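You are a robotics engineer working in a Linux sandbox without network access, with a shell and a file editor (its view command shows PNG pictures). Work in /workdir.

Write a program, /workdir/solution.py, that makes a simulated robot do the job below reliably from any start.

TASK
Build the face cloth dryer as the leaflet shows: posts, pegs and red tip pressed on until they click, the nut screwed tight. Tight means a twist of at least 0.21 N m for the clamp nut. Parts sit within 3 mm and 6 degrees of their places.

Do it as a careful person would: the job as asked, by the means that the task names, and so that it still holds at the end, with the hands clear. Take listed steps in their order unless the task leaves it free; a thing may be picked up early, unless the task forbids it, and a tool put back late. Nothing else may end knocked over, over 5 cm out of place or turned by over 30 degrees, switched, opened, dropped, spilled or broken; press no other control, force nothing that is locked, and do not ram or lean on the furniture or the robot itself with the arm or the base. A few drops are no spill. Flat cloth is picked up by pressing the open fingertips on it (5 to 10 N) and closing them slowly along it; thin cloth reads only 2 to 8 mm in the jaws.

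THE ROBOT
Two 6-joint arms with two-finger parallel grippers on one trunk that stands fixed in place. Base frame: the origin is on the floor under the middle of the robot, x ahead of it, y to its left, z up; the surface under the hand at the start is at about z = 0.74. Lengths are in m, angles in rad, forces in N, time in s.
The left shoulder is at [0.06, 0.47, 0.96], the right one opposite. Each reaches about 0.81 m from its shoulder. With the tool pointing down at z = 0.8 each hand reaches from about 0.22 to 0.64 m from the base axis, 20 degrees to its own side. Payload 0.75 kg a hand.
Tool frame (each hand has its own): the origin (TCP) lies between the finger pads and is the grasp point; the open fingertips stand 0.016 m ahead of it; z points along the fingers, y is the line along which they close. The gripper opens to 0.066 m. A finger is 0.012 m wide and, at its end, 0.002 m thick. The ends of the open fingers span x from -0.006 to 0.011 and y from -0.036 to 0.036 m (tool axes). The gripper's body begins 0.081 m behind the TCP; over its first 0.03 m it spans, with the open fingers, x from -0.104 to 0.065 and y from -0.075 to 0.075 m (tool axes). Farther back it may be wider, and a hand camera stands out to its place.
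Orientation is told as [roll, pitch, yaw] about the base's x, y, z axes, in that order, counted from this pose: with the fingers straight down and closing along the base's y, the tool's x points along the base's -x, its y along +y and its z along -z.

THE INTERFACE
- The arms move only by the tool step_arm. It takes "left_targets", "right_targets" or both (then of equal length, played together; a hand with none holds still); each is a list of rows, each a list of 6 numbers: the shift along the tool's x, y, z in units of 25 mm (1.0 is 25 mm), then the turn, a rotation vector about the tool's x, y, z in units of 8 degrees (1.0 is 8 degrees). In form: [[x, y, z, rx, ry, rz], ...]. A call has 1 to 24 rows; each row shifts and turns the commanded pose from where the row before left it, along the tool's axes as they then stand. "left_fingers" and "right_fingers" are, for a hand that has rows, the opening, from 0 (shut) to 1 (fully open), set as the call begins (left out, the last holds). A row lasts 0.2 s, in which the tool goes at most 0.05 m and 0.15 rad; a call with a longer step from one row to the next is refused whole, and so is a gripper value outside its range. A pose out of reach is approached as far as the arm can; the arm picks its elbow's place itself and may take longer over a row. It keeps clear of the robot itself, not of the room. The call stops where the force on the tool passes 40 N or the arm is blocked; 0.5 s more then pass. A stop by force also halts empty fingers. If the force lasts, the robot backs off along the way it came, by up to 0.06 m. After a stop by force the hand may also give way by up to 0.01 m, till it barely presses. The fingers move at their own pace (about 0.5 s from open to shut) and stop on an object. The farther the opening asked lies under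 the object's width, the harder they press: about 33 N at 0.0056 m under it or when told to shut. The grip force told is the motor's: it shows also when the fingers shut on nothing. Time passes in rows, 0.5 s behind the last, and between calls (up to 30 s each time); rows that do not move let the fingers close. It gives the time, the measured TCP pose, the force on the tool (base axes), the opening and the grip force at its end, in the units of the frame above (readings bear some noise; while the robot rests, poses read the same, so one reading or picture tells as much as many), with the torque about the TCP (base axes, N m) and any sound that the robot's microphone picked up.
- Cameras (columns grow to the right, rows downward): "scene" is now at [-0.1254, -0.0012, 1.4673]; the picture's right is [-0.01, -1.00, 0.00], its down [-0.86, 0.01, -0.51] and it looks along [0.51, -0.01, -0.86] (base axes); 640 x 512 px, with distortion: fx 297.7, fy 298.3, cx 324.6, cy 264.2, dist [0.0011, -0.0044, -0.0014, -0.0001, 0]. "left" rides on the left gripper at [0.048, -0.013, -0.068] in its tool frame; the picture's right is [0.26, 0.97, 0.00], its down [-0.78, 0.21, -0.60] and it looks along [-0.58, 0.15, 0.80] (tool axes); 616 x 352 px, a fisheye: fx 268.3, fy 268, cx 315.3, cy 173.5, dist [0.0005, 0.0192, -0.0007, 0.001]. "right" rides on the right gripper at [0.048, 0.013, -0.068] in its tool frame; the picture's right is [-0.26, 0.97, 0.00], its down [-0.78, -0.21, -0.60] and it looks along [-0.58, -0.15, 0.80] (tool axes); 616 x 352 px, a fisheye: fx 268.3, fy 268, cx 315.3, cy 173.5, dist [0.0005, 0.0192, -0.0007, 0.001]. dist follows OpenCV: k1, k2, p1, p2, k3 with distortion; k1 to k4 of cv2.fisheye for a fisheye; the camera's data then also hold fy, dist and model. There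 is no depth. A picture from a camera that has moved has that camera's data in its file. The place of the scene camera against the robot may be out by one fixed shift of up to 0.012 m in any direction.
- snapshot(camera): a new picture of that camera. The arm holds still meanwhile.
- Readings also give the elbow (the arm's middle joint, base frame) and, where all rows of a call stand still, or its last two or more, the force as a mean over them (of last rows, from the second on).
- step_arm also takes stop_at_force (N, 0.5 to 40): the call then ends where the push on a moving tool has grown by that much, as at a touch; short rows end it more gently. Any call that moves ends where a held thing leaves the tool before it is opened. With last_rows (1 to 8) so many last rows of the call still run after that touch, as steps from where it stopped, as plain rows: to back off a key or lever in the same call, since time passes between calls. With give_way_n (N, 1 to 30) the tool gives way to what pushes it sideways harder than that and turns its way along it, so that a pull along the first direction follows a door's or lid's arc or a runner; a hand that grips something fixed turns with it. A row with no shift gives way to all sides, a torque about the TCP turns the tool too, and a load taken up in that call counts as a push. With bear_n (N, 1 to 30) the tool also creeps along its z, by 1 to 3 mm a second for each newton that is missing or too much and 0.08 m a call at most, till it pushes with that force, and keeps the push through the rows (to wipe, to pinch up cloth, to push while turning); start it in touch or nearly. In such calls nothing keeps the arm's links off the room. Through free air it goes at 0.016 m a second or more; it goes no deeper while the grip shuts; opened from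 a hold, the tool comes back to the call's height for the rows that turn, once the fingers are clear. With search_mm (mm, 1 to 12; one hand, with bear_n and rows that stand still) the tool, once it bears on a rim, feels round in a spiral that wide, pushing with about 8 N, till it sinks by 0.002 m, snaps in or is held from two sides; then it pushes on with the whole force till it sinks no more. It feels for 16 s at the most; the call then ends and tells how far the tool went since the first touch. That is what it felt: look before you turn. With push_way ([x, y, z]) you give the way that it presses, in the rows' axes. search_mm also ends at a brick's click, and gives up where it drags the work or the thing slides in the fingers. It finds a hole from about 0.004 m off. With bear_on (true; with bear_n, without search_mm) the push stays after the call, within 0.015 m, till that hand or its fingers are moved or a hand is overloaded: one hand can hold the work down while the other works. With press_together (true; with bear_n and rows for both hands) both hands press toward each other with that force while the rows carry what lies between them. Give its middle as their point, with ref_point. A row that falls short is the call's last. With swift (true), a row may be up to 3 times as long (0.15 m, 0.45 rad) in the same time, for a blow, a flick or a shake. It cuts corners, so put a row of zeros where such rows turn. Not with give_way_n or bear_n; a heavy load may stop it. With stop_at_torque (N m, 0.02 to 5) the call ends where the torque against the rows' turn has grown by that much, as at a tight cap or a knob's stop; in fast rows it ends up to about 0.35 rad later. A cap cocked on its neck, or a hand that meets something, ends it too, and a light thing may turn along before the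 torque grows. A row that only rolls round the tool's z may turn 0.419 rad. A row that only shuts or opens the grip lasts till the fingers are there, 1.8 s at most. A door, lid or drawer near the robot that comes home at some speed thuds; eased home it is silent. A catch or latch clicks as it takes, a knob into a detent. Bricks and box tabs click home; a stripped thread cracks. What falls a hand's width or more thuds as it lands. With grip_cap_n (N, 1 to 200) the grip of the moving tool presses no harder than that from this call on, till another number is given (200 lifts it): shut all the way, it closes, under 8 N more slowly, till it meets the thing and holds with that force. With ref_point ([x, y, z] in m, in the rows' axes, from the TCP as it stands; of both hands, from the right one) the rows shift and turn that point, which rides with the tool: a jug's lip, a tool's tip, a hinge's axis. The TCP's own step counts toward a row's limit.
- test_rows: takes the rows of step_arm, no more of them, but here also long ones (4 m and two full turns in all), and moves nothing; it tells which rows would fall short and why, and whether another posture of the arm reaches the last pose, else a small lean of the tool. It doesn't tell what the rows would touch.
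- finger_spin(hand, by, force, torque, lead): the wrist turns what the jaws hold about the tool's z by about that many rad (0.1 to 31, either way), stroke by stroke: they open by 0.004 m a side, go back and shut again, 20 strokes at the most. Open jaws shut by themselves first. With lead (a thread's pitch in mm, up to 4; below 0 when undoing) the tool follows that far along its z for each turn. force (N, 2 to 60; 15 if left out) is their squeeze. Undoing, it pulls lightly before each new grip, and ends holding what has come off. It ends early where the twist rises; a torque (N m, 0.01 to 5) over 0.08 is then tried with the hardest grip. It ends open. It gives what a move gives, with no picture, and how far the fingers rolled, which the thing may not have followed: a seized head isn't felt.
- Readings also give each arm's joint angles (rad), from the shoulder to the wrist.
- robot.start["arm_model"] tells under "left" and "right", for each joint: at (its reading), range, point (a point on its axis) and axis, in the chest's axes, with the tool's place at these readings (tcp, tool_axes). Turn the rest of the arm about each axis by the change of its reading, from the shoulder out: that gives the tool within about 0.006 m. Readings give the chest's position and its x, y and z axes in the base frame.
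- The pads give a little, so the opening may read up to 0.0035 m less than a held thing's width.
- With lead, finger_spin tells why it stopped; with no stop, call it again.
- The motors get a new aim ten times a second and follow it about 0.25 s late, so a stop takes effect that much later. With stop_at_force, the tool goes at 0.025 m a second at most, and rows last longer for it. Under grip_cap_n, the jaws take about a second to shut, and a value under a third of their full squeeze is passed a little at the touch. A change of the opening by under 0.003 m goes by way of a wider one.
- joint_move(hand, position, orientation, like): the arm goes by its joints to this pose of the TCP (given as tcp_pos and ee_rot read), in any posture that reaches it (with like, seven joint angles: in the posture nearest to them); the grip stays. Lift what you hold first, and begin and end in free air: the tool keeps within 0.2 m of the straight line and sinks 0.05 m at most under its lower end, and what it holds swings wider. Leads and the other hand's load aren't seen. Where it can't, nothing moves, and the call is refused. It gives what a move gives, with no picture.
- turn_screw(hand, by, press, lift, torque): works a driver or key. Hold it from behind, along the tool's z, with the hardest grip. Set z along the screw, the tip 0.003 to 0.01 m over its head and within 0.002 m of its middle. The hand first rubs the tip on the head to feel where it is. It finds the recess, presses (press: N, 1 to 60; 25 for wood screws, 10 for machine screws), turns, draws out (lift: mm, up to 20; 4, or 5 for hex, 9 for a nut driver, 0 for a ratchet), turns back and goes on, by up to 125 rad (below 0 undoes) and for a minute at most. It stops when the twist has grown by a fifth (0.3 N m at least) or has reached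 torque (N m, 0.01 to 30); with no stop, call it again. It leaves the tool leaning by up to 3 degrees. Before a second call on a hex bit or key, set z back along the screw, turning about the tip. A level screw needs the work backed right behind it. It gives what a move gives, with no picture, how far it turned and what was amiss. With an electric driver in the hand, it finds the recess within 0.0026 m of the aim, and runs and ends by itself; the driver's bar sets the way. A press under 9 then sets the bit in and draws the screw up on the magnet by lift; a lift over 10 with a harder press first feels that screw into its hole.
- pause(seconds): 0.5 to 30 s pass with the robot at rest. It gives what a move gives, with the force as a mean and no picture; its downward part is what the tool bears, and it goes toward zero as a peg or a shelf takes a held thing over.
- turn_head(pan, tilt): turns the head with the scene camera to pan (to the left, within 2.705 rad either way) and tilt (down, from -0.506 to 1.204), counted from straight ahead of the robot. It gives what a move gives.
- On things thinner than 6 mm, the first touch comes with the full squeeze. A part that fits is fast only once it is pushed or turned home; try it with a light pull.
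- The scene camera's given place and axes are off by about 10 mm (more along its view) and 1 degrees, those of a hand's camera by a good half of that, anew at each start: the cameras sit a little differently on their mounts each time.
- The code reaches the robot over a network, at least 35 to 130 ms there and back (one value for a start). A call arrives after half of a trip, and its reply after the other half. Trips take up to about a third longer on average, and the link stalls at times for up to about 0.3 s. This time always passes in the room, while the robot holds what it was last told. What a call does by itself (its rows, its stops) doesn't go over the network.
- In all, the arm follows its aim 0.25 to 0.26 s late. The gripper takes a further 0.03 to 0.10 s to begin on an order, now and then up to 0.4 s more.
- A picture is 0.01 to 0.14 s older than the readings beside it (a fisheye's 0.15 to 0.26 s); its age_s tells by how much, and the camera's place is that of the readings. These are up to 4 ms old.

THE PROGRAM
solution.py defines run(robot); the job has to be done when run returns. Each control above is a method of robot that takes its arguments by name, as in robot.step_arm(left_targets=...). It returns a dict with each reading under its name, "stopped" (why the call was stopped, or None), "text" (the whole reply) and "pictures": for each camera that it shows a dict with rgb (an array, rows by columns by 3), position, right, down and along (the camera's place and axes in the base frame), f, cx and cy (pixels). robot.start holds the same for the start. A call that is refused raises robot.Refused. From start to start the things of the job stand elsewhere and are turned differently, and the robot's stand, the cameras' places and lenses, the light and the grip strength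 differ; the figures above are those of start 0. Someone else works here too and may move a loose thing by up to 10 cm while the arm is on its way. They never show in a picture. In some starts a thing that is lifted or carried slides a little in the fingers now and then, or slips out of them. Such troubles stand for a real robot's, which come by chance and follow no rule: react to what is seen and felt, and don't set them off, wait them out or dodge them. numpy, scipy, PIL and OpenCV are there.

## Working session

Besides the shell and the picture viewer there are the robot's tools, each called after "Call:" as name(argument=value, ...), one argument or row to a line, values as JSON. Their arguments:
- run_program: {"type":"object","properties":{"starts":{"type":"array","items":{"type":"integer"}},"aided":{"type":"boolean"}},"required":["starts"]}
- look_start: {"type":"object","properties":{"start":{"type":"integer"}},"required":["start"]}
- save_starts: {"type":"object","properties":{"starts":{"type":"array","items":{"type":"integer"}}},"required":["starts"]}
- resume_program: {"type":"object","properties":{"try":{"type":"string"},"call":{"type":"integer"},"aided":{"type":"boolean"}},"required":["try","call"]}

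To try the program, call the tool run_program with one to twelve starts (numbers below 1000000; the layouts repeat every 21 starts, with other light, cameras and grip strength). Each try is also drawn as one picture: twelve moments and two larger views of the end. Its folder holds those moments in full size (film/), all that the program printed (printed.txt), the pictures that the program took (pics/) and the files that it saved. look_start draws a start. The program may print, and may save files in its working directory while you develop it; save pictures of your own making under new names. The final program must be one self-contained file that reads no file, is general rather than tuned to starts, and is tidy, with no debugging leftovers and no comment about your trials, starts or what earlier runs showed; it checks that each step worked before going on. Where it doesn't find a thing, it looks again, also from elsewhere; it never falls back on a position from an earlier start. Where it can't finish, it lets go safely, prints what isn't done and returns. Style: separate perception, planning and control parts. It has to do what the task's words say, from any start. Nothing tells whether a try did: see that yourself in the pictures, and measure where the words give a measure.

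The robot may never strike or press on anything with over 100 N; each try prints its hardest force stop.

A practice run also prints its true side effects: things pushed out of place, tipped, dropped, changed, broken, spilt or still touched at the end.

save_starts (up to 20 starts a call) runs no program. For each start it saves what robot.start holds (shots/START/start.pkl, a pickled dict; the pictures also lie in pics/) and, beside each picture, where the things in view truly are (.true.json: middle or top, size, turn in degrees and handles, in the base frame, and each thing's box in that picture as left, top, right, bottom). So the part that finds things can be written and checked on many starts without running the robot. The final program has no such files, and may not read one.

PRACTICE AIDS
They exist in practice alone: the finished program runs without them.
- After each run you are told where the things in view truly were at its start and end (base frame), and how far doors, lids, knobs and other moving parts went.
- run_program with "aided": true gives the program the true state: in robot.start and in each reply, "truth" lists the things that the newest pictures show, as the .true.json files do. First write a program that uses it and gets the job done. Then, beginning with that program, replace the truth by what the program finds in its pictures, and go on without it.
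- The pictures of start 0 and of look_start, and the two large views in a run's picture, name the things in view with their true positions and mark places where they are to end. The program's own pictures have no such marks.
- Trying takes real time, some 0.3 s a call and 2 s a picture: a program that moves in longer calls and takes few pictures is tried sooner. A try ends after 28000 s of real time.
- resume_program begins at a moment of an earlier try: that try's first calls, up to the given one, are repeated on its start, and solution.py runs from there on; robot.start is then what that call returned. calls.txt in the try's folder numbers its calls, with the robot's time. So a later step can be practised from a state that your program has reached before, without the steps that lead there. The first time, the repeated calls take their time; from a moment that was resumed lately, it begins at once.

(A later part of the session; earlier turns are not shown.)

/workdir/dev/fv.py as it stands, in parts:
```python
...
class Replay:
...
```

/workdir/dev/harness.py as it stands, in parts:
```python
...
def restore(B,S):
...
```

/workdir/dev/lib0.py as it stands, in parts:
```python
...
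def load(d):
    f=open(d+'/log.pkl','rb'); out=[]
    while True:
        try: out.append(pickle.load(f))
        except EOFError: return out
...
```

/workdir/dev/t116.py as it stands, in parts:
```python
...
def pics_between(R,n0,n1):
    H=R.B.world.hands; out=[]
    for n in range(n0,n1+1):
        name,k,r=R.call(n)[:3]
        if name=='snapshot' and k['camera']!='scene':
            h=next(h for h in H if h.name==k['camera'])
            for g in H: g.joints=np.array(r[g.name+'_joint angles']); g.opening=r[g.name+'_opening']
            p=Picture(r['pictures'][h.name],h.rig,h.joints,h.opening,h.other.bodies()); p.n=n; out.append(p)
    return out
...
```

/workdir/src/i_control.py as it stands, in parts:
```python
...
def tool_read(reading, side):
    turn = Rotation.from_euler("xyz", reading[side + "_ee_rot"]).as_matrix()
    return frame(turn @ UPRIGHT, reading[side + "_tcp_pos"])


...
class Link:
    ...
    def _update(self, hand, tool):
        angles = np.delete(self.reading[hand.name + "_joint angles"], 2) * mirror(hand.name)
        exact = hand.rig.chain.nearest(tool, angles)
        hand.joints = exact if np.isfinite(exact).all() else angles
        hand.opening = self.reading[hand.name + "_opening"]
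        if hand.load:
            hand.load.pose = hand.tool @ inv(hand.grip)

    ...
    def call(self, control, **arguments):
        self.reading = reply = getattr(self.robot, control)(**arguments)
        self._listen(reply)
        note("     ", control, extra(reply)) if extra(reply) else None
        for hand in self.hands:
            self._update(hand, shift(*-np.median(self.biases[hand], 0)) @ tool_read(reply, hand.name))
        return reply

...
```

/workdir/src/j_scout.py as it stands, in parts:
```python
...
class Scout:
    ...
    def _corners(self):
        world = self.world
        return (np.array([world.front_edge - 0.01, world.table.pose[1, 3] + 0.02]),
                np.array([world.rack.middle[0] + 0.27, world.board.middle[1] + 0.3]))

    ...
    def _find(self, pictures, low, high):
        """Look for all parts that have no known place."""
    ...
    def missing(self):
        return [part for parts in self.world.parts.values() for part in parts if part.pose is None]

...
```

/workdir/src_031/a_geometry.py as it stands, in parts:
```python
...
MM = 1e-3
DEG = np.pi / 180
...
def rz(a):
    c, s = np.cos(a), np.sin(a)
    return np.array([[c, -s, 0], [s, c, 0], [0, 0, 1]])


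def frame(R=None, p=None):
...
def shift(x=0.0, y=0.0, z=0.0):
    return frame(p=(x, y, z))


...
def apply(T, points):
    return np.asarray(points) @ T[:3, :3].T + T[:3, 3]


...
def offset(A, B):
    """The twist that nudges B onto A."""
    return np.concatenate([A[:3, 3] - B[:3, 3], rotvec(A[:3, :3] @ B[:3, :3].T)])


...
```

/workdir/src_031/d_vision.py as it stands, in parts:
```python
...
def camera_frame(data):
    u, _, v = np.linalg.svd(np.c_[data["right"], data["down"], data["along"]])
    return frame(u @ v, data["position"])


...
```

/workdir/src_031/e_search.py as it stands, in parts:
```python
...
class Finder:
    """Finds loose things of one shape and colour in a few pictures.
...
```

```bash
cd /workdir/src; cat i_control.py
```

```text
# ======================================================================
# Control: moving the arms and the fingers
# ======================================================================

UPRIGHT = np.diag([-1.0, 1, -1])
CAMERA_PLACE = np.array([47.55, 12.6, -67.8]) * MM


def mirror(side):
    """The signs that turn the joint readings of an arm into its chain's angles."""
    return np.array([-1, 1, 1, -1, 1, -1]) if side == "left" else np.ones(6)


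def tool_read(reading, side):
    turn = Rotation.from_euler("xyz", reading[side + "_ee_rot"]).as_matrix()
    return frame(turn @ UPRIGHT, reading[side + "_tcp_pos"])


def make_hands(start):
    hands = []
    for side, sign in (("left", -1), ("right", 1)):
        chain = Chain(np.add(start["chest position"], start["arm_model"][side]["point"][1]))
        mount = inv(tool_read(start, side)) @ camera_frame(start["pictures"][side])
        mount[:3, 3] = CAMERA_PLACE * [1, sign, 1]
        hands.append(Hand(side, Rig(mount, chain)))
    hands[0].other, hands[1].other = hands[1], hands[0]
    return hands


class Servo:
    """Drives one arm. Its joints are springs with friction: each stands still while its aim lies within a dead band."""

    ROW_SHIFT, ROW_TURN, ROW_ROLL = 0.044, 0.135, 0.4
    STIFFNESS = np.array([73, 250, 230, 57, 100, 6.5])
    UNSTEADINESS = np.array([1.2, 2.5, 2.5, 1.8, 1.8, 1.8]) * 1e-3
    STRAIGHT_WRIST = 0.13

    def __init__(self, link, hand):
        self.link, self.hand, self.chain = link, hand, hand.rig.chain
        self.learnt = np.zeros((2, 6))
        self.forget_aim()

    def dead_band(self, q):
        """Aim less reading, for joints that go down (first row) and up (second row); the hand's weight shifts and widens it."""
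        lever = self.chain.jacobian(q, apply(self.chain.tool(q), EZ * -0.1))[2]
        half = [1.5, 1, 8, 2, 2.5, 2] + np.abs(lever) * [0, 26, 0, 20, 0, 0]
        return (lever * [0, 41, 24, 60, 50, 0] + [-half, half]) * 1e-3 + self.learnt

    def _lead(self, q, going):
        """The aim that takes each joint to q as it goes down (-1), stands (0) or goes up (1)."""
        down, up = self.dead_band(q)
        return q + (up + down) / 2 + going * (up - down) / 2

    def forget_aim(self):
        """After a stop, the robot has set an aim of its own."""
        self.aim, self.aim_known = self._lead(self.hand.joints, 0), False

    def _jump(self, aim):
        """Set the aim by a move of the joints; False if that is refused."""
        T = self.chain.tool(aim)
        try:
            reply = self.link.call("joint_move", hand=self.hand.name, position=T[:3, 3].tolist(),
                                   orientation=Rotation.from_matrix(T[:3, :3] @ UPRIGHT).as_euler("xyz").tolist(),
                                   like=np.insert(aim * mirror(self.hand.name), 2, 0).tolist())
        except self.link.robot.Refused:
            return False
        self.aim, self.aim_known = aim, True
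        if reply["stopped"]:
            self.forget_aim()
        self.link.check_loads()
        return self.aim_known

    def _step(self, rows, opening=None, **options):
        """Tell why the rows were not all played, if so."""
        side = self.hand.name
        if opening is not None:
            options[side + "_fingers"] = float(np.clip(opening / WIDE_OPEN, 0, 1))
        reply = self.link.call("step_arm", **{side + "_targets": np.asarray(rows, float).tolist()}, **options)
        stopped = reply["stopped"] or ("out of reach" if "out of reach" in reply["text"] else None)
        if stopped:
            self.forget_aim()
        self.link.check_loads()
        return stopped

    def _play(self, aims, opening=None, **options):
        """Lead the aim through these postures in rows that are short enough; tell why it stopped, if it did."""
        if not self.aim_known:
            self._jump(self.aim)
        poses = [self.chain.tool(self.aim)]
        for start, end in zip([self.aim] + list(aims), aims):
            for count in range(int(np.abs(end - start).max() / 0.2) + 1, 200):
                way = self.chain.links(np.linspace(start, end, count + 1))[2]
                steps = np.array([offset(a, b) for a, b in zip(way[1:], way)])
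                if (np.linalg.norm(steps.reshape(-1, 2, 3), axis=2) < [self.ROW_SHIFT, self.ROW_TURN]).all():
                    break
            poses += list(way[1:])
        steps = [inv(a) @ b for a, b in zip(poses, poses[1:])]
        rows = [np.r_[step[:3, 3] / 0.025, rotvec(step[:3, :3]) / (8 * DEG)] for step in steps]
        self.aim = aims[-1]
        for first in range(0, len(rows), 24):
            stopped = self._step(rows[first:first + 24], None if first else opening, **options)
            if stopped:
                return stopped
        return None

    def _glide(self, aim, opening):
        """Lead the aim straight to a posture; by the joints while the wrist is too straight for rows."""
        start, way = self.aim, aim - self.aim
        enter, leave = np.sort((np.array([-1, 1]) * self.STRAIGHT_WRIST - start[4]) / (way[4] or 1e-9)).clip(0, 1)
        if enter == leave:
            return self._play([aim] * 2, opening)
        stopped = self._play([start + enter * way], opening) if enter or opening is not None else None
        for share in np.linspace(enter, leave, int((leave - enter) * np.abs(way).max() / 0.5) + 2)[1:]:
            if not stopped and not self._jump(start + share * way):
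                stopped = self._play([start + share * way]) if self.aim_known else "a move of the joints failed"
        return stopped or (self._play([aim] * 2) if leave < 1 else None)

    def follow(self, path, opening=None):
        """Go along a path of postures through free air; tell why it stopped, if it did."""
        self.learnt *= 0.5
        for before, q in zip([self.hand.joints] + path, path):
            stopped, opening = self._glide(self._lead(q, np.sign(q - before)), opening), None
            if stopped:
                return stopped
        return None

    def _postures(self, tools):
        postures = [self.hand.joints]
        for tool in tools:
            postures.append(self.hand.toward(tool, postures[-1]))
        return np.array(postures)

    def line(self, goal, step=0.012, opening=None, force=(0, 0, 0)):
        """Move the tool straight to a frame, perhaps bearing with a force meanwhile; tell why it stopped, if it did."""
        hand = self.hand
        twist = offset(goal, hand.tool)
        count = int(max(np.linalg.norm(twist[:3]) / step, np.linalg.norm(twist[3:]) / 0.1)) + 1
        postures = self._postures([nudge(hand.tool, twist * i / count) for i in range(1, count + 1)])
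        going = np.clip(np.diff(postures, axis=0) * count / 2e-3, -1, 1)
        aims = [self._lead(q, sense) + force @ self.chain.jacobian(q, self.chain.tool(q)[:3, 3])[:3] / self.STIFFNESS
                for q, sense in zip(postures[1:], going)]
        return self._play(aims + aims[-1:], opening)

    def _correction(self, goal, tolerance, point):
        """The joints' steps toward a frame, and the miss in units of the tolerance along x, y and z of the base.

        A joint that moves brings in its own unsteadiness, so only those move that gain more than that.
        """
        hand, weights = self.hand, 1 / np.r_[tolerance, [0.9 * DEG] * 3]
        miss = weights * np.r_[apply(goal, point) - apply(hand.tool, point), offset(goal, hand.tool)[3:]]
        effects = weights[:, None] * self.chain.jacobian(hand.joints, apply(hand.tool, point))
        moving = np.array(list(product((0, 1), repeat=6)))
        steps = np.linalg.pinv(effects * moving[:, None], rcond=3e-3) @ miss * moving
        left = ((steps @ effects.T - miss) ** 2).sum(1) + moving @ ((effects * self.UNSTEADINESS) ** 2).sum(0)
        return steps[1 + left[1:].argmin()], np.linalg.norm(miss)

    def settle(self, goal, tolerance, tries=3, point=FINGERTIP):
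        """In free air, correct until a point of the tool is where the goal puts it, and learn the dead bands meanwhile."""
        for _ in range(tries):
            step, miss = self._correction(goal, tolerance, point)
            if miss < 1:
                break
            q, going = self.hand.joints + step, np.sign(step)
            aim = self._lead(q, going)
            if not self._jump(aim) and self._play([aim] * 2):
                raise Trouble(f"the {self.hand.name} hand is blocked")
            self.learnt += np.clip(q - self.hand.joints, -0.012, 0.012) * (0.45 * np.abs(going) + np.outer([-0.1, 0.1], going))

    def touch(self, goal, tolerance, point):
        """Make a short, exact move that may end in a light touch."""
        step, _ = self._correction(goal, tolerance, point)
        return self._play([self._lead(self.hand.joints + share * step, np.sign(step)) for share in (0.5, 1, 1)])

    def press(self, point, forces, ways, tool=None):
        """Push through a point with one force after another, by aiming past a tool frame or the present one.

        Each force comes with the way in which the work may yield, and the joints' friction is made up for along that way.
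        """
        q = self.hand.joints if tool is None else self._postures([tool])[1]
        effects = self.chain.jacobian(q, point)
        going = np.clip(ways @ np.linalg.pinv(effects, rcond=1e-2)[:, :3].T / 0.7, -1, 1)
        return self._play(self._lead(q, going) + forces @ effects[:3] / self.STIFFNESS)

    def relax(self):
        """Take the strain out of an arm that is held by what it grips or touches."""
        self._play([self._lead(self.hand.joints, 0)] * 2)

    def roll(self, angle, step=ROW_ROLL, **options):
        """Turn the wrist about the tool's axis; tell why it stopped, if it did."""
        if not self.aim_known:
            self._jump(self.aim)
        count = min(int(abs(angle) / step) + 1, 23)
        self.aim = self.aim + [0, 0, 0, 0, 0, angle]
        return self._step([[0, 0, 0, 0, 0, angle / count / (8 * DEG)]] * count + [[0] * 6], **options)

    @property
    def torque(self):
        """The torque felt against a roll of the wrist."""
        return -self.hand.tool[:3, 2] @ self.link.reading[self.hand.name + "_wrist_torque"]

    def twist(self, torque):
        """Turn on about the tool's axis in small steps; tell whether the work then withstands about that torque."""
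        roll, felt = np.eye(6)[5], [0.0] * 2
        aim = self._lead(self.hand.joints, roll)
        for _ in range(22):
            aim = aim + roll * (max(1.15 * torque - felt[-1], 0) / self.STIFFNESS[5] + 0.015 * (felt[-1] < 0.7 * torque))
            self._play([aim] * 3)
            felt.append(self.torque)
            note("  twist %.3f %.3f %.1f" % (felt[-1], self.hand.joints[5], self.hand.opening / MM))
            if np.mean(felt[-3:]) > torque:
                return True
        return np.mean(felt[-6:]) > 0.9 * torque

    def fingers(self, opening, **options):
        self._step(np.zeros((1, 6)), opening, **options)


class Link:
    """Passes calls to the robot and keeps the hands' state in step with its readings.

    The tool's reading is steadier than those of the joints, but has a constant bias, which the
    camera's place that comes with a picture is free of.
    """

    def __init__(self, robot, hands):
        self.robot, self.hands, self.reading = robot, hands, robot.start
        self.clicks = 0
        self.biases = {hand: [] for hand in hands}
        for hand in hands:
            self._learn_bias(hand, robot.start["pictures"][hand.name])

    def _update(self, hand, tool):
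        angles = np.delete(self.reading[hand.name + "_joint angles"], 2) * mirror(hand.name)
        exact = hand.rig.chain.nearest(tool, angles)
        hand.joints = exact if np.isfinite(exact).all() else angles
        hand.opening = self.reading[hand.name + "_opening"]
        if hand.load:
            hand.load.pose = hand.tool @ inv(hand.grip)

    def _learn_bias(self, hand, data):
        tool = camera_frame(data) @ inv(hand.rig.nominal_mount)
        self.biases[hand].append((tool_read(self.reading, hand.name) - tool)[:3, 3])
        self._update(hand, tool)

    def _listen(self, reply):
        sounds = str(reply.get("heard"))
        self.clicks += sounds.count("snap") + sounds.count("click") - sounds.count("pop")
        return reply

    def call(self, control, **arguments):
        self.reading = reply = getattr(self.robot, control)(**arguments)
        self._listen(reply)
        note("     ", control, extra(reply)) if extra(reply) else None
        for hand in self.hands:
            self._update(hand, shift(*-np.median(self.biases[hand], 0)) @ tool_read(reply, hand.name))
        return reply

    def check_loads(self):
        for hand in self.hands:
            if hand.load and hand.opening < hand.width - 6 * MM:
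                part, hand.load = hand.load, None
                part.lose()
                raise Trouble(f"the {part.name} slipped out of the {hand.name} hand")

    def picture(self, hand):
        data = self._listen(self.robot.snapshot(camera=hand.name))["pictures"][hand.name]
        self._learn_bias(hand, data)
        return Picture(data, hand.rig, hand.joints, hand.opening, hand.other.bodies())

    def scene_picture(self, rig=None):
        data = self._listen(self.robot.snapshot(camera="scene"))["pictures"]["scene"]
        arms = [body for hand in self.hands for body in hand.bodies()]
        return Picture(data, rig or Rig(camera_frame(data)), other_hands=arms)


class Mover:
    """Takes the arms through free air, round the things and round each other."""

    def __init__(self, link, world, rng):
        self.world, self.rng = world, rng
        self.servos = {hand: Servo(link, hand) for hand in world.hands}

    def _get_clear(self, hand, obstacles):
        """Draw a hand back or up if that gives it more room."""
        tools = np.array([shift(z=up) @ hand.tool @ shift(z=-back) for up, back in ((0, 0), (0, 0.03), (0.03, 0), (0.03, 0.03), (0.07, 0))])
        postures = np.nan_to_num(hand.nearest(tools, hand.joints))
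        best = np.where(np.isfinite(hand.strain(postures)), hand.room(postures, obstacles, 12 * MM), -1).argmax()
        if best:
            self.servos[hand].line(tools[best])

    def _plan(self, hand, goal, opening, obstacles, may_send_away):
        """A free path, and whether the fingers may take their opening at once."""
        if may_send_away:
            self.make_room(hand, [goal], 15 * MM)
        remedies = [lambda: self.rest(hand.other)] * may_send_away
        remedies += [lambda: self._get_clear(hand, obstacles + hand.other.bodies())] + [lambda: self.rest(hand)] * (goal is not hand.rest)
        while True:
            present, path = hand.opening, None
            at_once = opening is not None and (opening < present or hand.room(hand.joints[None], obstacles, 0.04)[0] > 0.03)
            hand.opening = max(opening, present) if at_once else present
            for strict in (True, False):
                path = path or find_path(hand, goal, obstacles + hand.other.bodies(), self.world.front_edge, self.rng, strict)
            hand.opening = present
            if path:
                return path, at_once
            if not remedies:
                raise Trouble(f"there is no free way for the {hand.name} arm")
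            remedies.pop(0)()

    def travel(self, hand, goal, opening=None, also_avoid=(), may_send_away=True):
        for _ in range(3):
            path, at_once = self._plan(hand, goal, opening, self.world.obstacles(hand.load) + list(also_avoid), may_send_away)
            stopped = self.servos[hand].follow(path, opening if at_once else None)
            if not stopped:
                if opening is not None and not at_once:
                    self.servos[hand].fingers(opening)
                return
        raise Trouble(f"the {hand.name} arm stopped on its way: {stopped}")

    def rest(self, hand):
        if np.abs(hand.joints - hand.rest).max() > 0.1:
            self.travel(hand, hand.rest, may_send_away=False)

    def make_room(self, hand, postures, margin=25 * MM):
        """Send the other arm to rest if it is near any of these postures."""
        if hand.room(np.array(postures), hand.other.bodies()).min() < margin:
            self.rest(hand.other)
```

```bash
cd /workdir/dev; python - <<'E'
s=open('t116.py').read()
s=s.replace("""        if name=='snapshot' and""","""        if name!='snapshot': last=r
        if name=='snapshot' and""").replace("""            for g in H: g.joints=np.array(r[g.name+'_joint angles']); g.opening=r[g.name+'_opening']
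""","""            L=R.B.link; L.reading=last
            for g in H: L._update(g,shift(*-np.median(L.biases[g],0))@tool_read(last,g.name))
            L._update(h,camera_frame(r['pictures'][h.name])@inv(h.rig.nominal_mount))
""").replace("out=[]\n    for n in range(n0","out=[]; last=next(R.call(m)[2] for m in range(n0-1,-1,-1) if R.call(m)[0]!='snapshot')\n    for n in range(n0")
open('t116.py','w').write(s)
E
python t116.py 031_start36 survey 1 100 0.379 -0.256 0.766
```

```text
arm (array([ 0.678, -0.238,  0.745]), array([-0.01,  1.  ,  0.04])) False
arm (array([ 0.504, -0.466,  0.753]), array([-0.  ,  1.  ,  0.08])) False
arm (array([ 0.691, -0.374,  0.746]), array([ 0.01,  1.  , -0.05])) False
arm (array([ 0.47 , -0.376,  0.753]), array([0.  , 1.  , 0.01])) False
arm (array([ 0.441, -0.263,  0.766]), array([-0.  ,  0.04,  1.  ])) False
arm None False
peg (array([ 0.622, -0.537,  0.747]), array([-0.15, -0.99, -0.  ])) False
peg (array([ 0.451, -0.33 ,  0.781]), array([0., 0., 1.])) False
peg (array([ 0.511, -0.508,  0.752]), array([-0.  ,  0.98, -0.17])) False
peg (array([ 0.5  , -0.158,  0.747]), array([-0.05,  1.  ,  0.02])) False
peg (array([ 0.411, -0.171,  0.747]), array([-0.11,  0.99, -0.  ])) False
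peg (array([ 0.423, -0.115,  0.747]), array([-0.08,  1.  , -0.  ])) False
```

View /workdir/v/a.png

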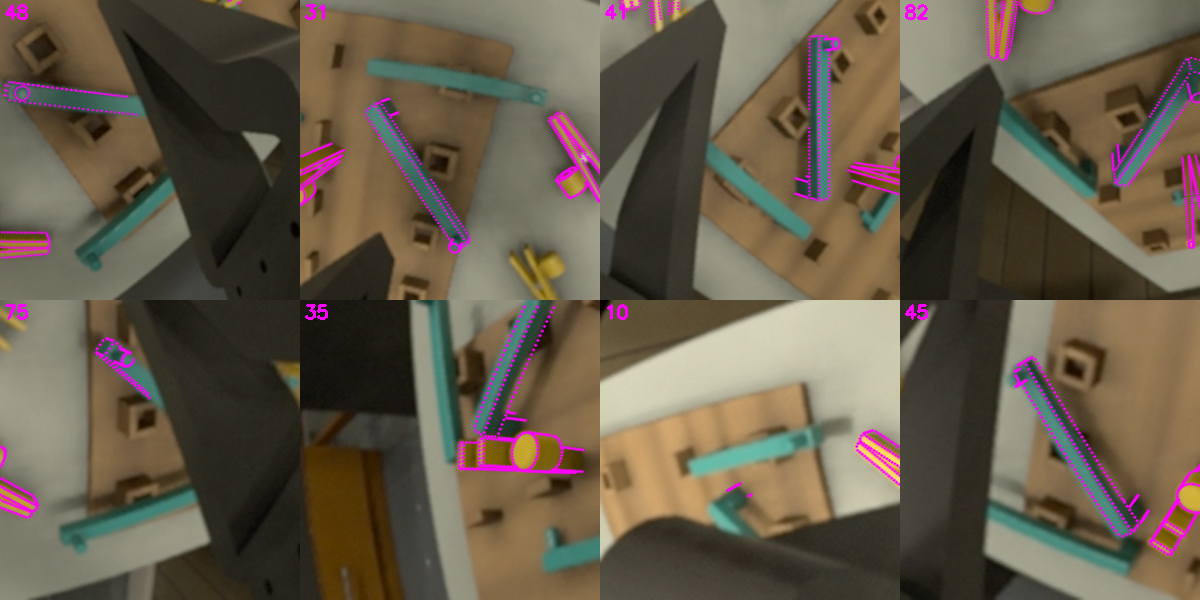

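```bash
cd /workdir/dev; cat > t117.py <<'E'
"""t117.py RUN ck n0 n1 name : trace the finder"""
from t116 import *
R=Replay(sys.argv[1]); restore(R.B,pickle.load(open(R.d+'/ck_%s.pkl'%sys.argv[2],'rb'))); B=R.B; W=B.world
P=pics_between(R,int(sys.argv[3]),int(sys.argv[4])); print(len(P))
g,c,pa=Finder._guesses,Finder._confirmed,Finder._patches
def G(s,body,patch,up):
    r=g(s,body,patch,up); print(' guesses',len(patch),np.round(patch.mean(0),3),[(np.round(apply(T,body.shape.middle),3).tolist(),np.round(T[2,:3],2).tolist()) for T in r]); return r
def C(s,body,gs):
    r=c(s,body,gs); print('  confirmed %.2f'%r[0],np.round(apply(r[1],body.shape.middle),3),np.round(r[1][2,:3],2)); return r
def PA(s,*a):
    r=pa(s,*a); print('patches',[(len(p),np.round(p.mean(0)[:2],3).tolist()) for p in r]); return r
Finder._guesses,Finder._confirmed,Finder._patches=G,C,PA
print([p.name for p in B.scout.missing()], W.parts['arm'][0].shape.least_shadow*.25/16e-6)
B.scout._find(P,*B.scout._corners())
print([p.name for p in B.scout.missing()])
E
python t117.py 031_start36 survey 1 50 ; python t117.py 031_start36 survey 52 90; python t117.py 031_start36 trouble775 777 804; python t117.py 031_start36 trouble775 805 832; grep -n "arm" -B1 -A12 ../src/c_shapes.py | sed -n 1,50p; grep -n "rests" ../src/a_geometry.py
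```

```text
16
['arm'] 5.560546875000002
patches [(85, [0.378, -0.258])]
 guesses 85 [ 0.378 -0.258  0.   ] [([0.379, -0.253, 0.766], [-0.05, -0.21, 0.98]), ([0.378, -0.254, 0.766], [0.04, -0.08, -1.0]), ([0.377, -0.25, 0.767], [0.21, 0.07, -0.98])]
  confirmed 0.57 [ 0.378 -0.254  0.766] [-0.01 -0.07  1.  ]
[]
13
['arm'] 5.560546875000002
patches [(174, [0.37, -0.252])]
 guesses 174 [ 0.37  -0.252  0.   ] [([0.373, -0.26, 0.763], [0.11, 0.5, -0.86]), ([0.376, -0.256, 0.767], [0.29, 0.64, -0.72]), ([0.379, -0.254, 0.771], [-0.3, -0.76, 0.57])]
  confirmed 0.39 [ 0.38  -0.253  0.774] [-0.26 -0.67  0.69]
['arm']
12
['arm'] 5.560546875000002
patches [(175, [0.365, -0.228])]
 guesses 175 [ 0.365 -0.228  0.   ] [([0.375, -0.256, 0.764], [-0.19, -0.42, 0.89]), ([0.371, -0.247, 0.761], [-0.04, -0.37, 0.93]), ([0.372, -0.252, 0.759], [0.03, -0.35, -0.94])]
  confirmed 0.35 [ 0.377 -0.254  0.773] [-0.   -0.45 -0.9 ]
['arm']
12
['arm'] 5.560546875000002
patches [(189, [0.363, -0.237])]
 guesses 189 [ 0.363 -0.237  0.   ] [([0.374, -0.249, 0.762], [0.04, -0.19, -0.98]), ([0.376, -0.251, 0.767], [0.18, -0.32, -0.93]), ([0.373, -0.252, 0.762], [-0.13, -0.42, 0.9])]
  confirmed 0.51 [ 0.376 -0.25   0.771] [ 0.01  0.35 -0.93]
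[]
76-
77:def arm_shape():
78-    """A bar with a tenon under its inner end and a pin on its outer end."""
79-    s = Shape(1.2, spine=frame(ry(np.pi / 2), np.array([47.3, 0, 4.85]) * MM))
80-    s.spigot(lambda inset: rectangle(inset - 5.425, 5.425 - inset, inset - 4.875, 4.875 - inset), 0, -15.9, 1.0, 1.0)
81-    s.cylinder(3.3, 9.7, 20.6, 0.7, rims=(1,), at=shift(94.4))
82-    s.spacing = 2.5
83-    s.prism(rectangle(-5.2, 99.8, -4.3, 4.3), 0, 9.7, 0.2)
84-    return s.done()
85-
86-
87-def peg_shape():
88:    """A socket for the arm's pin, with two jaws beside it."""
89-    s = Shape(1.3, spine=shift(15.9 * MM, 0, -3.9 * MM))
90-    s.cylinder(7.5, 0, 13.7, 0.1)
91-    s.circle(3.9, 0, -1, hole=True)
92-    s.block(6, 11.9, -3, 3, 2, 11.7)
93-    s.spacing = 1.8
94-    for side in (1, -1):
95-        sections = ((-35.7, 0.2, 4.5), (-3.9, 2.0, 6.15), (27.9, 5.1, 7.8))
96-        s.loft([(z, rectangle(*sorted([side * a, side * b]), -5.15, 5.15)) for z, a, b in sections], at=shift(15.9))
97-    return s.done()
98-
99-
100-def short_post_shape():
271:    def rests(self):
```

```bash
cd /workdir/src; sed -n '/^class Fit/,$p' d_vision.py
```

```text
class Fit:
    """A joint least-squares fit of bodies, and if asked of the rigs, to the edges in some pictures.

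    Each body comes with the covariance of its pose, about its middle. Each picture may be off its
    rig's prediction by a small jitter, but for the anchor, in whose frame the result is then exact.
    """

    JITTER = np.array([0.3 * MM] * 3 + [0.1 * DEG] * 3)
    SAMPLES_WORTH = 60

    def __init__(self, pictures, doubts, others=(), rigs=(), anchor=None, steady=False, jitter=1):
        self.pictures, self.bodies, self.others, self.rigs = list(pictures), list(doubts), list(others), list(rigs)
        self.first_poses = [self._centred(body) for body in self.bodies]
        blocks = [np.linalg.inv(doubts[body]) for body in self.bodies]
        self.loose = [] if steady else [p for p in self.pictures if p is not anchor]
        blocks += [np.diag((jitter * self.JITTER) ** -2)] * len(self.loose)
        blocks += [np.diag(rig.sigma ** -2) for rig in self.rigs]
        ends = np.cumsum([len(block) for block in blocks])
        self.columns = {id(thing): np.arange(end - len(block), end)
                        for thing, block, end in zip(self.bodies + self.loose + self.rigs, blocks, ends)}
        self.prior = block_diag(*blocks)
        self.information = self.prior
        self.unmatched = []

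    @staticmethod
    def _centred(body):
        return frame(body.pose[:3, :3], body.middle)

    def _measure(self, picture, shape, pose, colour, reach, blockers, known=None):
        edges = Edges(picture, shape, pose, blockers, outline_only=colour is not None, known=known)
        if len(edges) < 6:
            return None
        if colour is None:
            found, weight = picture.find_edges(edges.pixels, edges.normals, reach)
        else:
            inside = picture.colour(colour)
            outside = picture.colour("table") if colour == "wood" else 1 - inside
            found, weight = picture.find_border(edges.pixels, edges.normals, reach, inside, outside,
                                                picture.clear if known is None else known)
        return edges, found, weight * min(1.0, self.SAMPLES_WORTH / len(edges))

    def _terms(self, reach, by_colour):
        """Per picture and body: the unknowns concerned, their effects, the offsets found, their weights."""
        for picture in self.pictures:
            rig_moves = picture.rig.sensitivity(picture.joints_read) if picture.rig in self.rigs else None
            for body in self.bodies:
                if (by_colour and body.colour is None) or (picture, body) in self.unmatched:
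                    continue
                blockers = in_the_way(picture, body, self.bodies + self.others)
                seen = self._measure(picture, body.shape, body.pose, body.colour if by_colour else None, reach, blockers)
                if seen:
                    edges, found, weight = seen
                    columns, effects = [self.columns[id(body)]], [edges.response(body.middle)]
                    if picture in self.loose:
                        columns.append(self.columns[id(picture)])
                        effects.append(-edges.response(picture.tool[:3, 3]))
                    if rig_moves:
                        columns.append(self.columns[id(picture.rig)])
                        effects.append(-edges.response(np.zeros(3)) @ rig_moves[1])
                    yield np.concatenate(columns), np.hstack(effects), found, weight
            if rig_moves and picture.rig.chain:
                yield from self._finger_terms(picture, rig_moves, reach, by_colour)

    def _finger_terms(self, picture, rig_moves, reach, by_colour):
        for side in finger_frames(picture.opening):
            seen = self._measure(picture, FINGER, picture.tool @ side, "dark" if by_colour else None,
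                                 reach, (), picture.in_lens)
            if seen:
                edges, found, weight = seen
                effects = edges.response(np.zeros(3)) @ (rig_moves[0] - rig_moves[1])
                yield self.columns[id(picture.rig)], effects, found, weight / len(self.pictures)

    def _step(self, reach, by_colour):
        terms = list(self._terms(reach, by_colour))
        drift = [offset(self._centred(body), first) for body, first in zip(self.bodies, self.first_poses)]
        drift = np.concatenate(drift + [p.jitter for p in self.loose] + [rig.errors for rig in self.rigs])
        step = np.zeros(len(drift))
        for scale in reach * np.array([0.7, 0.4, 0.3, 0.3]):
            self.information, pull = self.prior.copy(), -self.prior @ drift
            for columns, effects, found, weight in terms:
                misfit = (found - effects @ step[columns]) / scale
                weighted = effects.T * (weight / (1 + misfit ** 2) ** 2 / max(0.35 * reach, 0.4) ** 2)
                self.information[np.ix_(columns, columns)] += weighted @ effects
                pull[columns] += weighted @ found
            step = np.linalg.solve(self.information, pull)
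        self._take(step)

    def _take(self, step):
        for body in self.bodies:
            body.pose = nudge(self._centred(body), step[self.columns[id(body)]]) @ shift(*-body.shape.middle)
        for picture in self.loose:
            picture.jitter = picture.jitter + step[self.columns[id(picture)]]
        for rig in self.rigs:
            rig.errors = rig.errors + step[self.columns[id(rig)]]

    def lock_on(self, rng):
        """Match each body in each picture in turn, searching as widely as the earlier matches leave room."""
        self.unmatched = list(product(self.pictures, self.bodies))
        for picture in self.pictures:
            for body in self.bodies:
                self.unmatched.remove((picture, body))
                edges = Edges(picture, body.shape, body.pose, in_the_way(picture, body, self.bodies + self.others))
                if len(edges) < 12:
                    continue
                relative = np.zeros((6, len(self.prior)))
                relative[:, self.columns[id(body)]] = np.eye(6)
                if picture in self.loose:
                    relative[:, self.columns[id(picture)]] = -about_origin(picture.tool[:3, 3] - body.middle)
                gain = np.linalg.solve(self.information, relative.T)
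                doubt = relative @ gain
                twist = best_twist(picture, edges, body, doubt + spread(0.3, 0.3), rng)
                self._take(gain @ np.linalg.solve(doubt, twist))
                self.run((), (2, 1.5))
        return self

    def run(self, by_colour=(), by_edges=(3, 2, 1.5, 1.2)):
        """Steps with these reaches in pixels: first to the borders of colours, then to all edges."""
        for reach in by_colour:
            self._step(reach, True)
        for reach in by_edges:
            self._step(reach, False)
        return self

    def covariance(self, body):
        columns = self.columns[id(body)]
        return np.linalg.inv(self.information)[np.ix_(columns, columns)]


def turn_of_holes(pictures, body, others):
    """By how much a body with six-sided holes is turned from its pose, where a picture shows that plainly; else 0."""
    turns, plainest = np.arange(0, 60, 4) * DEG, (0.45, 0.0)
    for picture in pictures:
        blockers, scores = in_the_way(picture, body, others), []
        for turn in turns:
            edges = Edges(picture, body.shape, body.pose @ frame(rz(turn)), blockers)
            rim = body.shape.kind[edges.index] == 1
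            if rim.sum() < 18:
                break
            scores.append(picture.alignment(edges.pixels[rim], edges.normals[rim]))
        else:
            phase = np.angle((scores - np.min(scores)) ** 3 @ np.exp(6j * turns))
            plainest = max(plainest, (np.ptp(scores) * (max(scores) > 0.75), phase / 6))
    return plainest[1]


def support(pictures, body, others=()):
    """The share of a body's visible edges that the pictures confirm, and how many were visible.

    Edges in deep shadow tell little either way.
    """
    confirmed = visible = 0
    for picture in pictures:
        edges = Edges(picture, body.shape, body.pose, in_the_way(picture, body, others))
        if len(edges):
            found, weight = picture.find_edges(edges.pixels, edges.normals, 1.5)
            weight = weight * (np.abs(found) < 0.8)
            if body.colour not in (None, "white", "wood"):
                within = picture.lookup(picture.colour(body.colour), edges.pixels - 2 * edges.normals)
                weight = weight * np.where(edges.outline, ramp(within, 0.1, 0.4), 1)
            shade = picture.lookup(picture.luma_chroma[..., 0], edges.pixels - 2 * edges.normals) / picture.rig.white.mean()
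            weight = np.maximum(weight, 0.35 * ramp(shade, 0.16, 0.08))
            confirmed, visible = confirmed + weight @ edges.shares(body.middle) * len(edges), visible + len(edges)
    return confirmed / max(visible, 1), visible
```

```bash
cd /workdir/dev; sed -n 235,300p ../src/a_geometry.py; for r in /workdir/runs/03[01]*; do echo $r $(grep -m1 "search" $r/notes.txt | cut -c1-120); done
```

```text
        self.starts = np.cumsum([0] + [len(p) for p in self.planes[:-1]])
        return self

    def skins(self, spacing):
        """For each solid, points about this far apart all over its surface."""
        skins = []
        for corners, planes in zip(self.corners, self.planes):
            points = []
            for a, b, c in corners[ConvexHull(corners).simplices]:
                n = int(max(np.linalg.norm([b - a, c - b, a - c], axis=1)) / spacing * 2) + 1
                u, v = np.array([(i, j) for i in range(n + 1) for j in range(n + 1 - i)]).T / n
                points.append(a + u[:, None] * (b - a) + v[:, None] * (c - a))
            points = np.vstack(points)
            on_faces = (points @ planes[:, :3].T + planes[:, 3] > -1e-6).sum(1)
            skins.append(thinned(points[np.argsort(-on_faces, kind="stable")], 0.8 * spacing))
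        return skins

    @cached_property
    def coarse_skins(self):
        return self.skins(max(3 * MM, self.radius / 7))

    @cached_property
    def probes(self):
        """Points just inside the shape and points well outside it, counted from its middle."""
        rng = np.random.default_rng(0)
        inner = []
        for skin in self.skins(max(2 * MM, self.radius / 20)):
            towards = skin.mean(0) - skin
            skin = skin + unit(towards) * np.minimum(1.5 * MM, np.linalg.norm(towards, axis=1, keepdims=True))
            inner.append(skin[rng.permutation(len(skin))[:max(2, int(2.5 * len(skin) ** 0.5 / len(self.corners) ** 0.3))]])
        gap = 3.5 * MM + self.radius / 20
        around = rng.uniform(self.low - 2 * gap, self.high + 2 * gap, (4000, 3))
        shell = around[np.abs(self.distance(around) - gap) < 1 * MM][:40]
        return np.vstack(inner) - self.middle, shell - self.middle

    @cached_property
    def rests(self):
        """Rotations in which it may rest: upright first, then on the widest faces of its hull."""
        hull = ConvexHull(np.vstack(self.corners))
        a, b, c = hull.points[hull.simplices].transpose(1, 0, 2)
        downs = [-EZ]
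        for i in np.argsort(-np.linalg.norm(np.cross(b - a, c - a), axis=1)):
            if len(downs) < 8 and all(angle_between(hull.equations[i, :3], down) > 0.45 for down in downs):
                downs.append(hull.equations[i, :3])
        return np.array([turn_onto(down, -EZ) for down in downs])

    @cached_property
    def turn_scale(self):
        """For each axis, the turn that moves the far corners by one metre."""
        half = (self.high - self.low) / 2
        return 1 / np.sqrt((half ** 2).sum() - half ** 2)

    @cached_property
    def least_shadow(self):
        x, y, z = np.sort(self.high - self.low)
        return min(x * y, ConvexHull(np.vstack(self.corners)).volume / z * 2)

    @cached_property
    def copies(self):
        """The turns about its z that leave it looking the same."""
        count = self.symmetry or 24
        return np.array([frame(rz(2 * np.pi * k / count)) for k in range(count)])

    @cached_property
    def lookalikes(self):
        """Changes of pose, none at first, that leave most of its outline where it is."""
/workdir/runs/030_start15
/workdir/runs/031_start16 [47 83s 44c] search ['peg'] [ 0.298 -0.65 ] [0.787 0.539]
/workdir/runs/031_start17 [43 85s 40c] search ['peg', 'peg'] [ 0.249 -0.605] [0.735 0.585]
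/workdir/runs/031_start18 [214 370s 75c] search ['hub'] [ 0.28 -0.037] [0.56 0.243]
/workdir/runs/031_start19 [52 92s 46c] search ['peg'] [ 0.359 -0.606] [0.845 0.584]
/workdir/runs/031_start22 [58 142s 49c] search ['arm'] [0.535 0.01 ] [0.734 0.29 ]
/workdir/runs/031_start33 [57 138s 43c] search ['hub'] [ 0.528 -0.003] [0.808 0.277]
/workdir/runs/031_start34 [60 139s 46c] search ['hub'] [ 0.491 -0.078] [0.74 0.202]
/workdir/runs/031_start35 [46 92s 41c] search ['peg', 'peg'] [ 0.249 -0.603] [0.737 0.583]
/workdir/runs/031_start36 [51 88s 41c] search ['arm', 'peg'] [ 0.293 -0.654] [0.778 0.54 ]grep: /workdir/runs/030_start15/notes.txt: No such file or directory
```

```bash
cd /workdir/dev; sed -n 300,315p ../src/a_geometry.py; cat > t118.py <<'E'
"""finder bench: t118.py RUN:n0:n1[:ck] ..."""
from t116 import *
names=('peg','arm')
for spec in sys.argv[1:]:
    run,n0,n1=spec.split(':')[:3]
    R=Replay(run); restore(R.B,pickle.load(open(R.d+'/ck_survey.pkl','rb'))); B=R.B; W=B.world
    P=pics_between(R,int(n0),int(n1)); ref={n:[p.pose for p in W.parts[n] if p.pose is not None] for n in names}
    if '36' in run: ref['arm'].append(frame(rz(92*DEG),(0.378,-0.254,0.766))@shift(*-W.parts['arm'][0].shape.middle))
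    for n in names:
        for p in W.parts[n]: p.pose=None
    log=[]; c=Finder._confirmed
    def C(s,body,gs):
        r=c(s,body,gs); sh=body.shape; T=min(ref[body.name],key=lambda T:np.linalg.norm(apply(T,sh.middle)-apply(r[1],sh.middle)))
        d=np.linalg.norm(apply(T,sh.middle)-apply(r[1],sh.middle))/MM; a=np.linalg.norm(offset(T,r[1])[3:])/DEG
        log.append('%s%.2f%s'%(body.name[0],r[0],'' if d<4 and a<12 else '(%.0fmm %.0f)'%(d,a))); return r
    Finder._confirmed=C; t=time.time()
    B.scout._find(P,*B.scout._corners()); Finder._confirmed=c
    print(spec,len(P),'%.0fs'%(time.time()-t),*log,'MISSING',[p.name for p in B.scout.missing()],flush=True)
E
cat > f118.sh <<'E'
(python t118.py 031_start16:1:47 031_start17:1:43 031_start19:1:52 031_start35:1:46 031_start36:1:51 031_start36:52:95 > /tmp/a1 2>&1 &
python t118.py 031_start16:48:95 031_start17:44:95 031_start19:53:98 031_start35:47:95 031_start18:1:45 031_start33:1:45 > /tmp/a2 2>&1; wait); cat /tmp/a1 /tmp/a2
E
grep -h "CHECK survey" /workdir/runs/031*/notes.txt | tr '\n' ' '; time bash f118.sh
```

```text
        """Changes of pose, none at first, that leave most of its outline where it is."""
        if self.spine is not None:
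            return [self.spine @ frame(rz(k * np.pi / 4) @ rx(flip)) @ inv(self.spine) for flip in (0, np.pi) for k in range(8)]
        return [frame(rz(k * np.pi / 9)) for k in range(3 if self.symmetry == 6 else 1)]

    def differs(self, A, B):
        """Whether two poses put the shape in clearly different places."""
        if np.linalg.norm(apply(A, self.middle) - apply(B, self.middle)) > 5 * MM:
            return True
        turn = np.linalg.norm(offset(A, B)[3:]) if self.symmetry else angle_between(A[:3, 2], B[:3, 2])
        return turn > (0.15 if self.symmetry == 6 else 0.4)

    def hides(self, points, eye, margin=-0.25 * MM):
        """Which points the solids, grown by the margin, hide from the eye."""
        normals, depth = self.all_planes[:, :3], self.all_planes[:, 3] - margin
        at_point, at_eye = points @ normals.T + depth, normals @ eye + depth
[76 176s 46c] CHECK survey [73 173s 45c] CHECK survey [44 82s 39c] CHECK survey [82 179s 48c] CHECK survey [48 91s 43c] CHECK survey [45 84s 40c] CHECK survey [47 84s 43c] CHECK survey [77 187s 44c] CHECK survey [83 185s 45c] CHECK survey 031_start16:1:47 16 18s p0.74 p0.74 p0.26(39mm 38) p0.70 p0.56(3mm 25) p0.78 p0.67 a0.86 a0.80 a0.78 a0.88 a0.85 a0.73 MISSING []
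031_start17:1:43 16 16s p0.42(5mm 122) p0.51 p0.54 p0.37(12mm 163) p0.29(11mm 159) p0.60 a0.65 a0.75 a0.66 a0.72 a0.71 a0.63 MISSING ['peg', 'peg', 'peg']
031_start19:1:52 16 17s p0.68 p0.71 p0.70 p0.71 p0.67 p0.40(4mm 66) a0.78 a0.78 a0.21(80mm 173) a0.75 a0.76 a0.79 a0.66 MISSING ['peg']
031_start35:1:46 16 13s p0.60 p0.61 p0.70 p0.62 a0.70 a0.62 a0.71 a0.67 a0.66 a0.68 MISSING ['peg', 'peg']
031_start36:1:51 16 13s p0.60 p0.68 p0.64 p0.60 p0.72 a0.64 a0.71 a0.74 a0.79 a0.80 MISSING ['arm', 'peg']
031_start36:52:95 13 12s p0.55 p0.57 p0.53 p0.59 p0.73 a0.51(6mm 107) a0.54(3mm 16) a0.73 a0.72 MISSING ['arm', 'arm', 'peg']
031_start16:48:95 15 19s p0.76 p0.72 p0.76 p0.77 p0.80 p0.18(66mm 100) p0.78 a0.88 a0.84 a0.83 a0.91 a0.84 a0.84 MISSING []
031_start17:44:95 16 16s p0.62 p0.48(3mm 26) p0.61 p0.65 p0.62 p0.56 a0.68 a0.84 a0.75 a0.73(1mm 14) a0.67 a0.76 MISSING ['peg']
031_start19:53:98 14 13s p0.55 p0.70 p0.70 p0.64 p0.62 p0.58 a0.50(5mm 180) a0.59 a0.45(6mm 178) a0.71 a0.53(3mm 13) MISSING ['arm', 'arm']
031_start35:47:95 14 12s p0.49(4mm 17) p0.59 p0.66 p0.18(125mm 136) a0.73 a0.59 a0.57(6mm 111) a0.59 a0.77 a0.74 MISSING ['peg', 'peg', 'peg', 'peg']
031_start18:1:45 16 16s p0.81 p0.80 p0.64 p0.73 p0.72 p0.71 a0.87 a0.81 a0.77 a0.86 a0.77 a0.73 MISSING []
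031_start33:1:45 16 16s p0.79 p0.80 p0.76 p0.84 p0.83 p0.80 a0.89 a0.92 a0.79 a0.85 a0.62 a0.90 MISSING []
real	1m44.840s
user	3m15.671s
sys	0m6.022s
```

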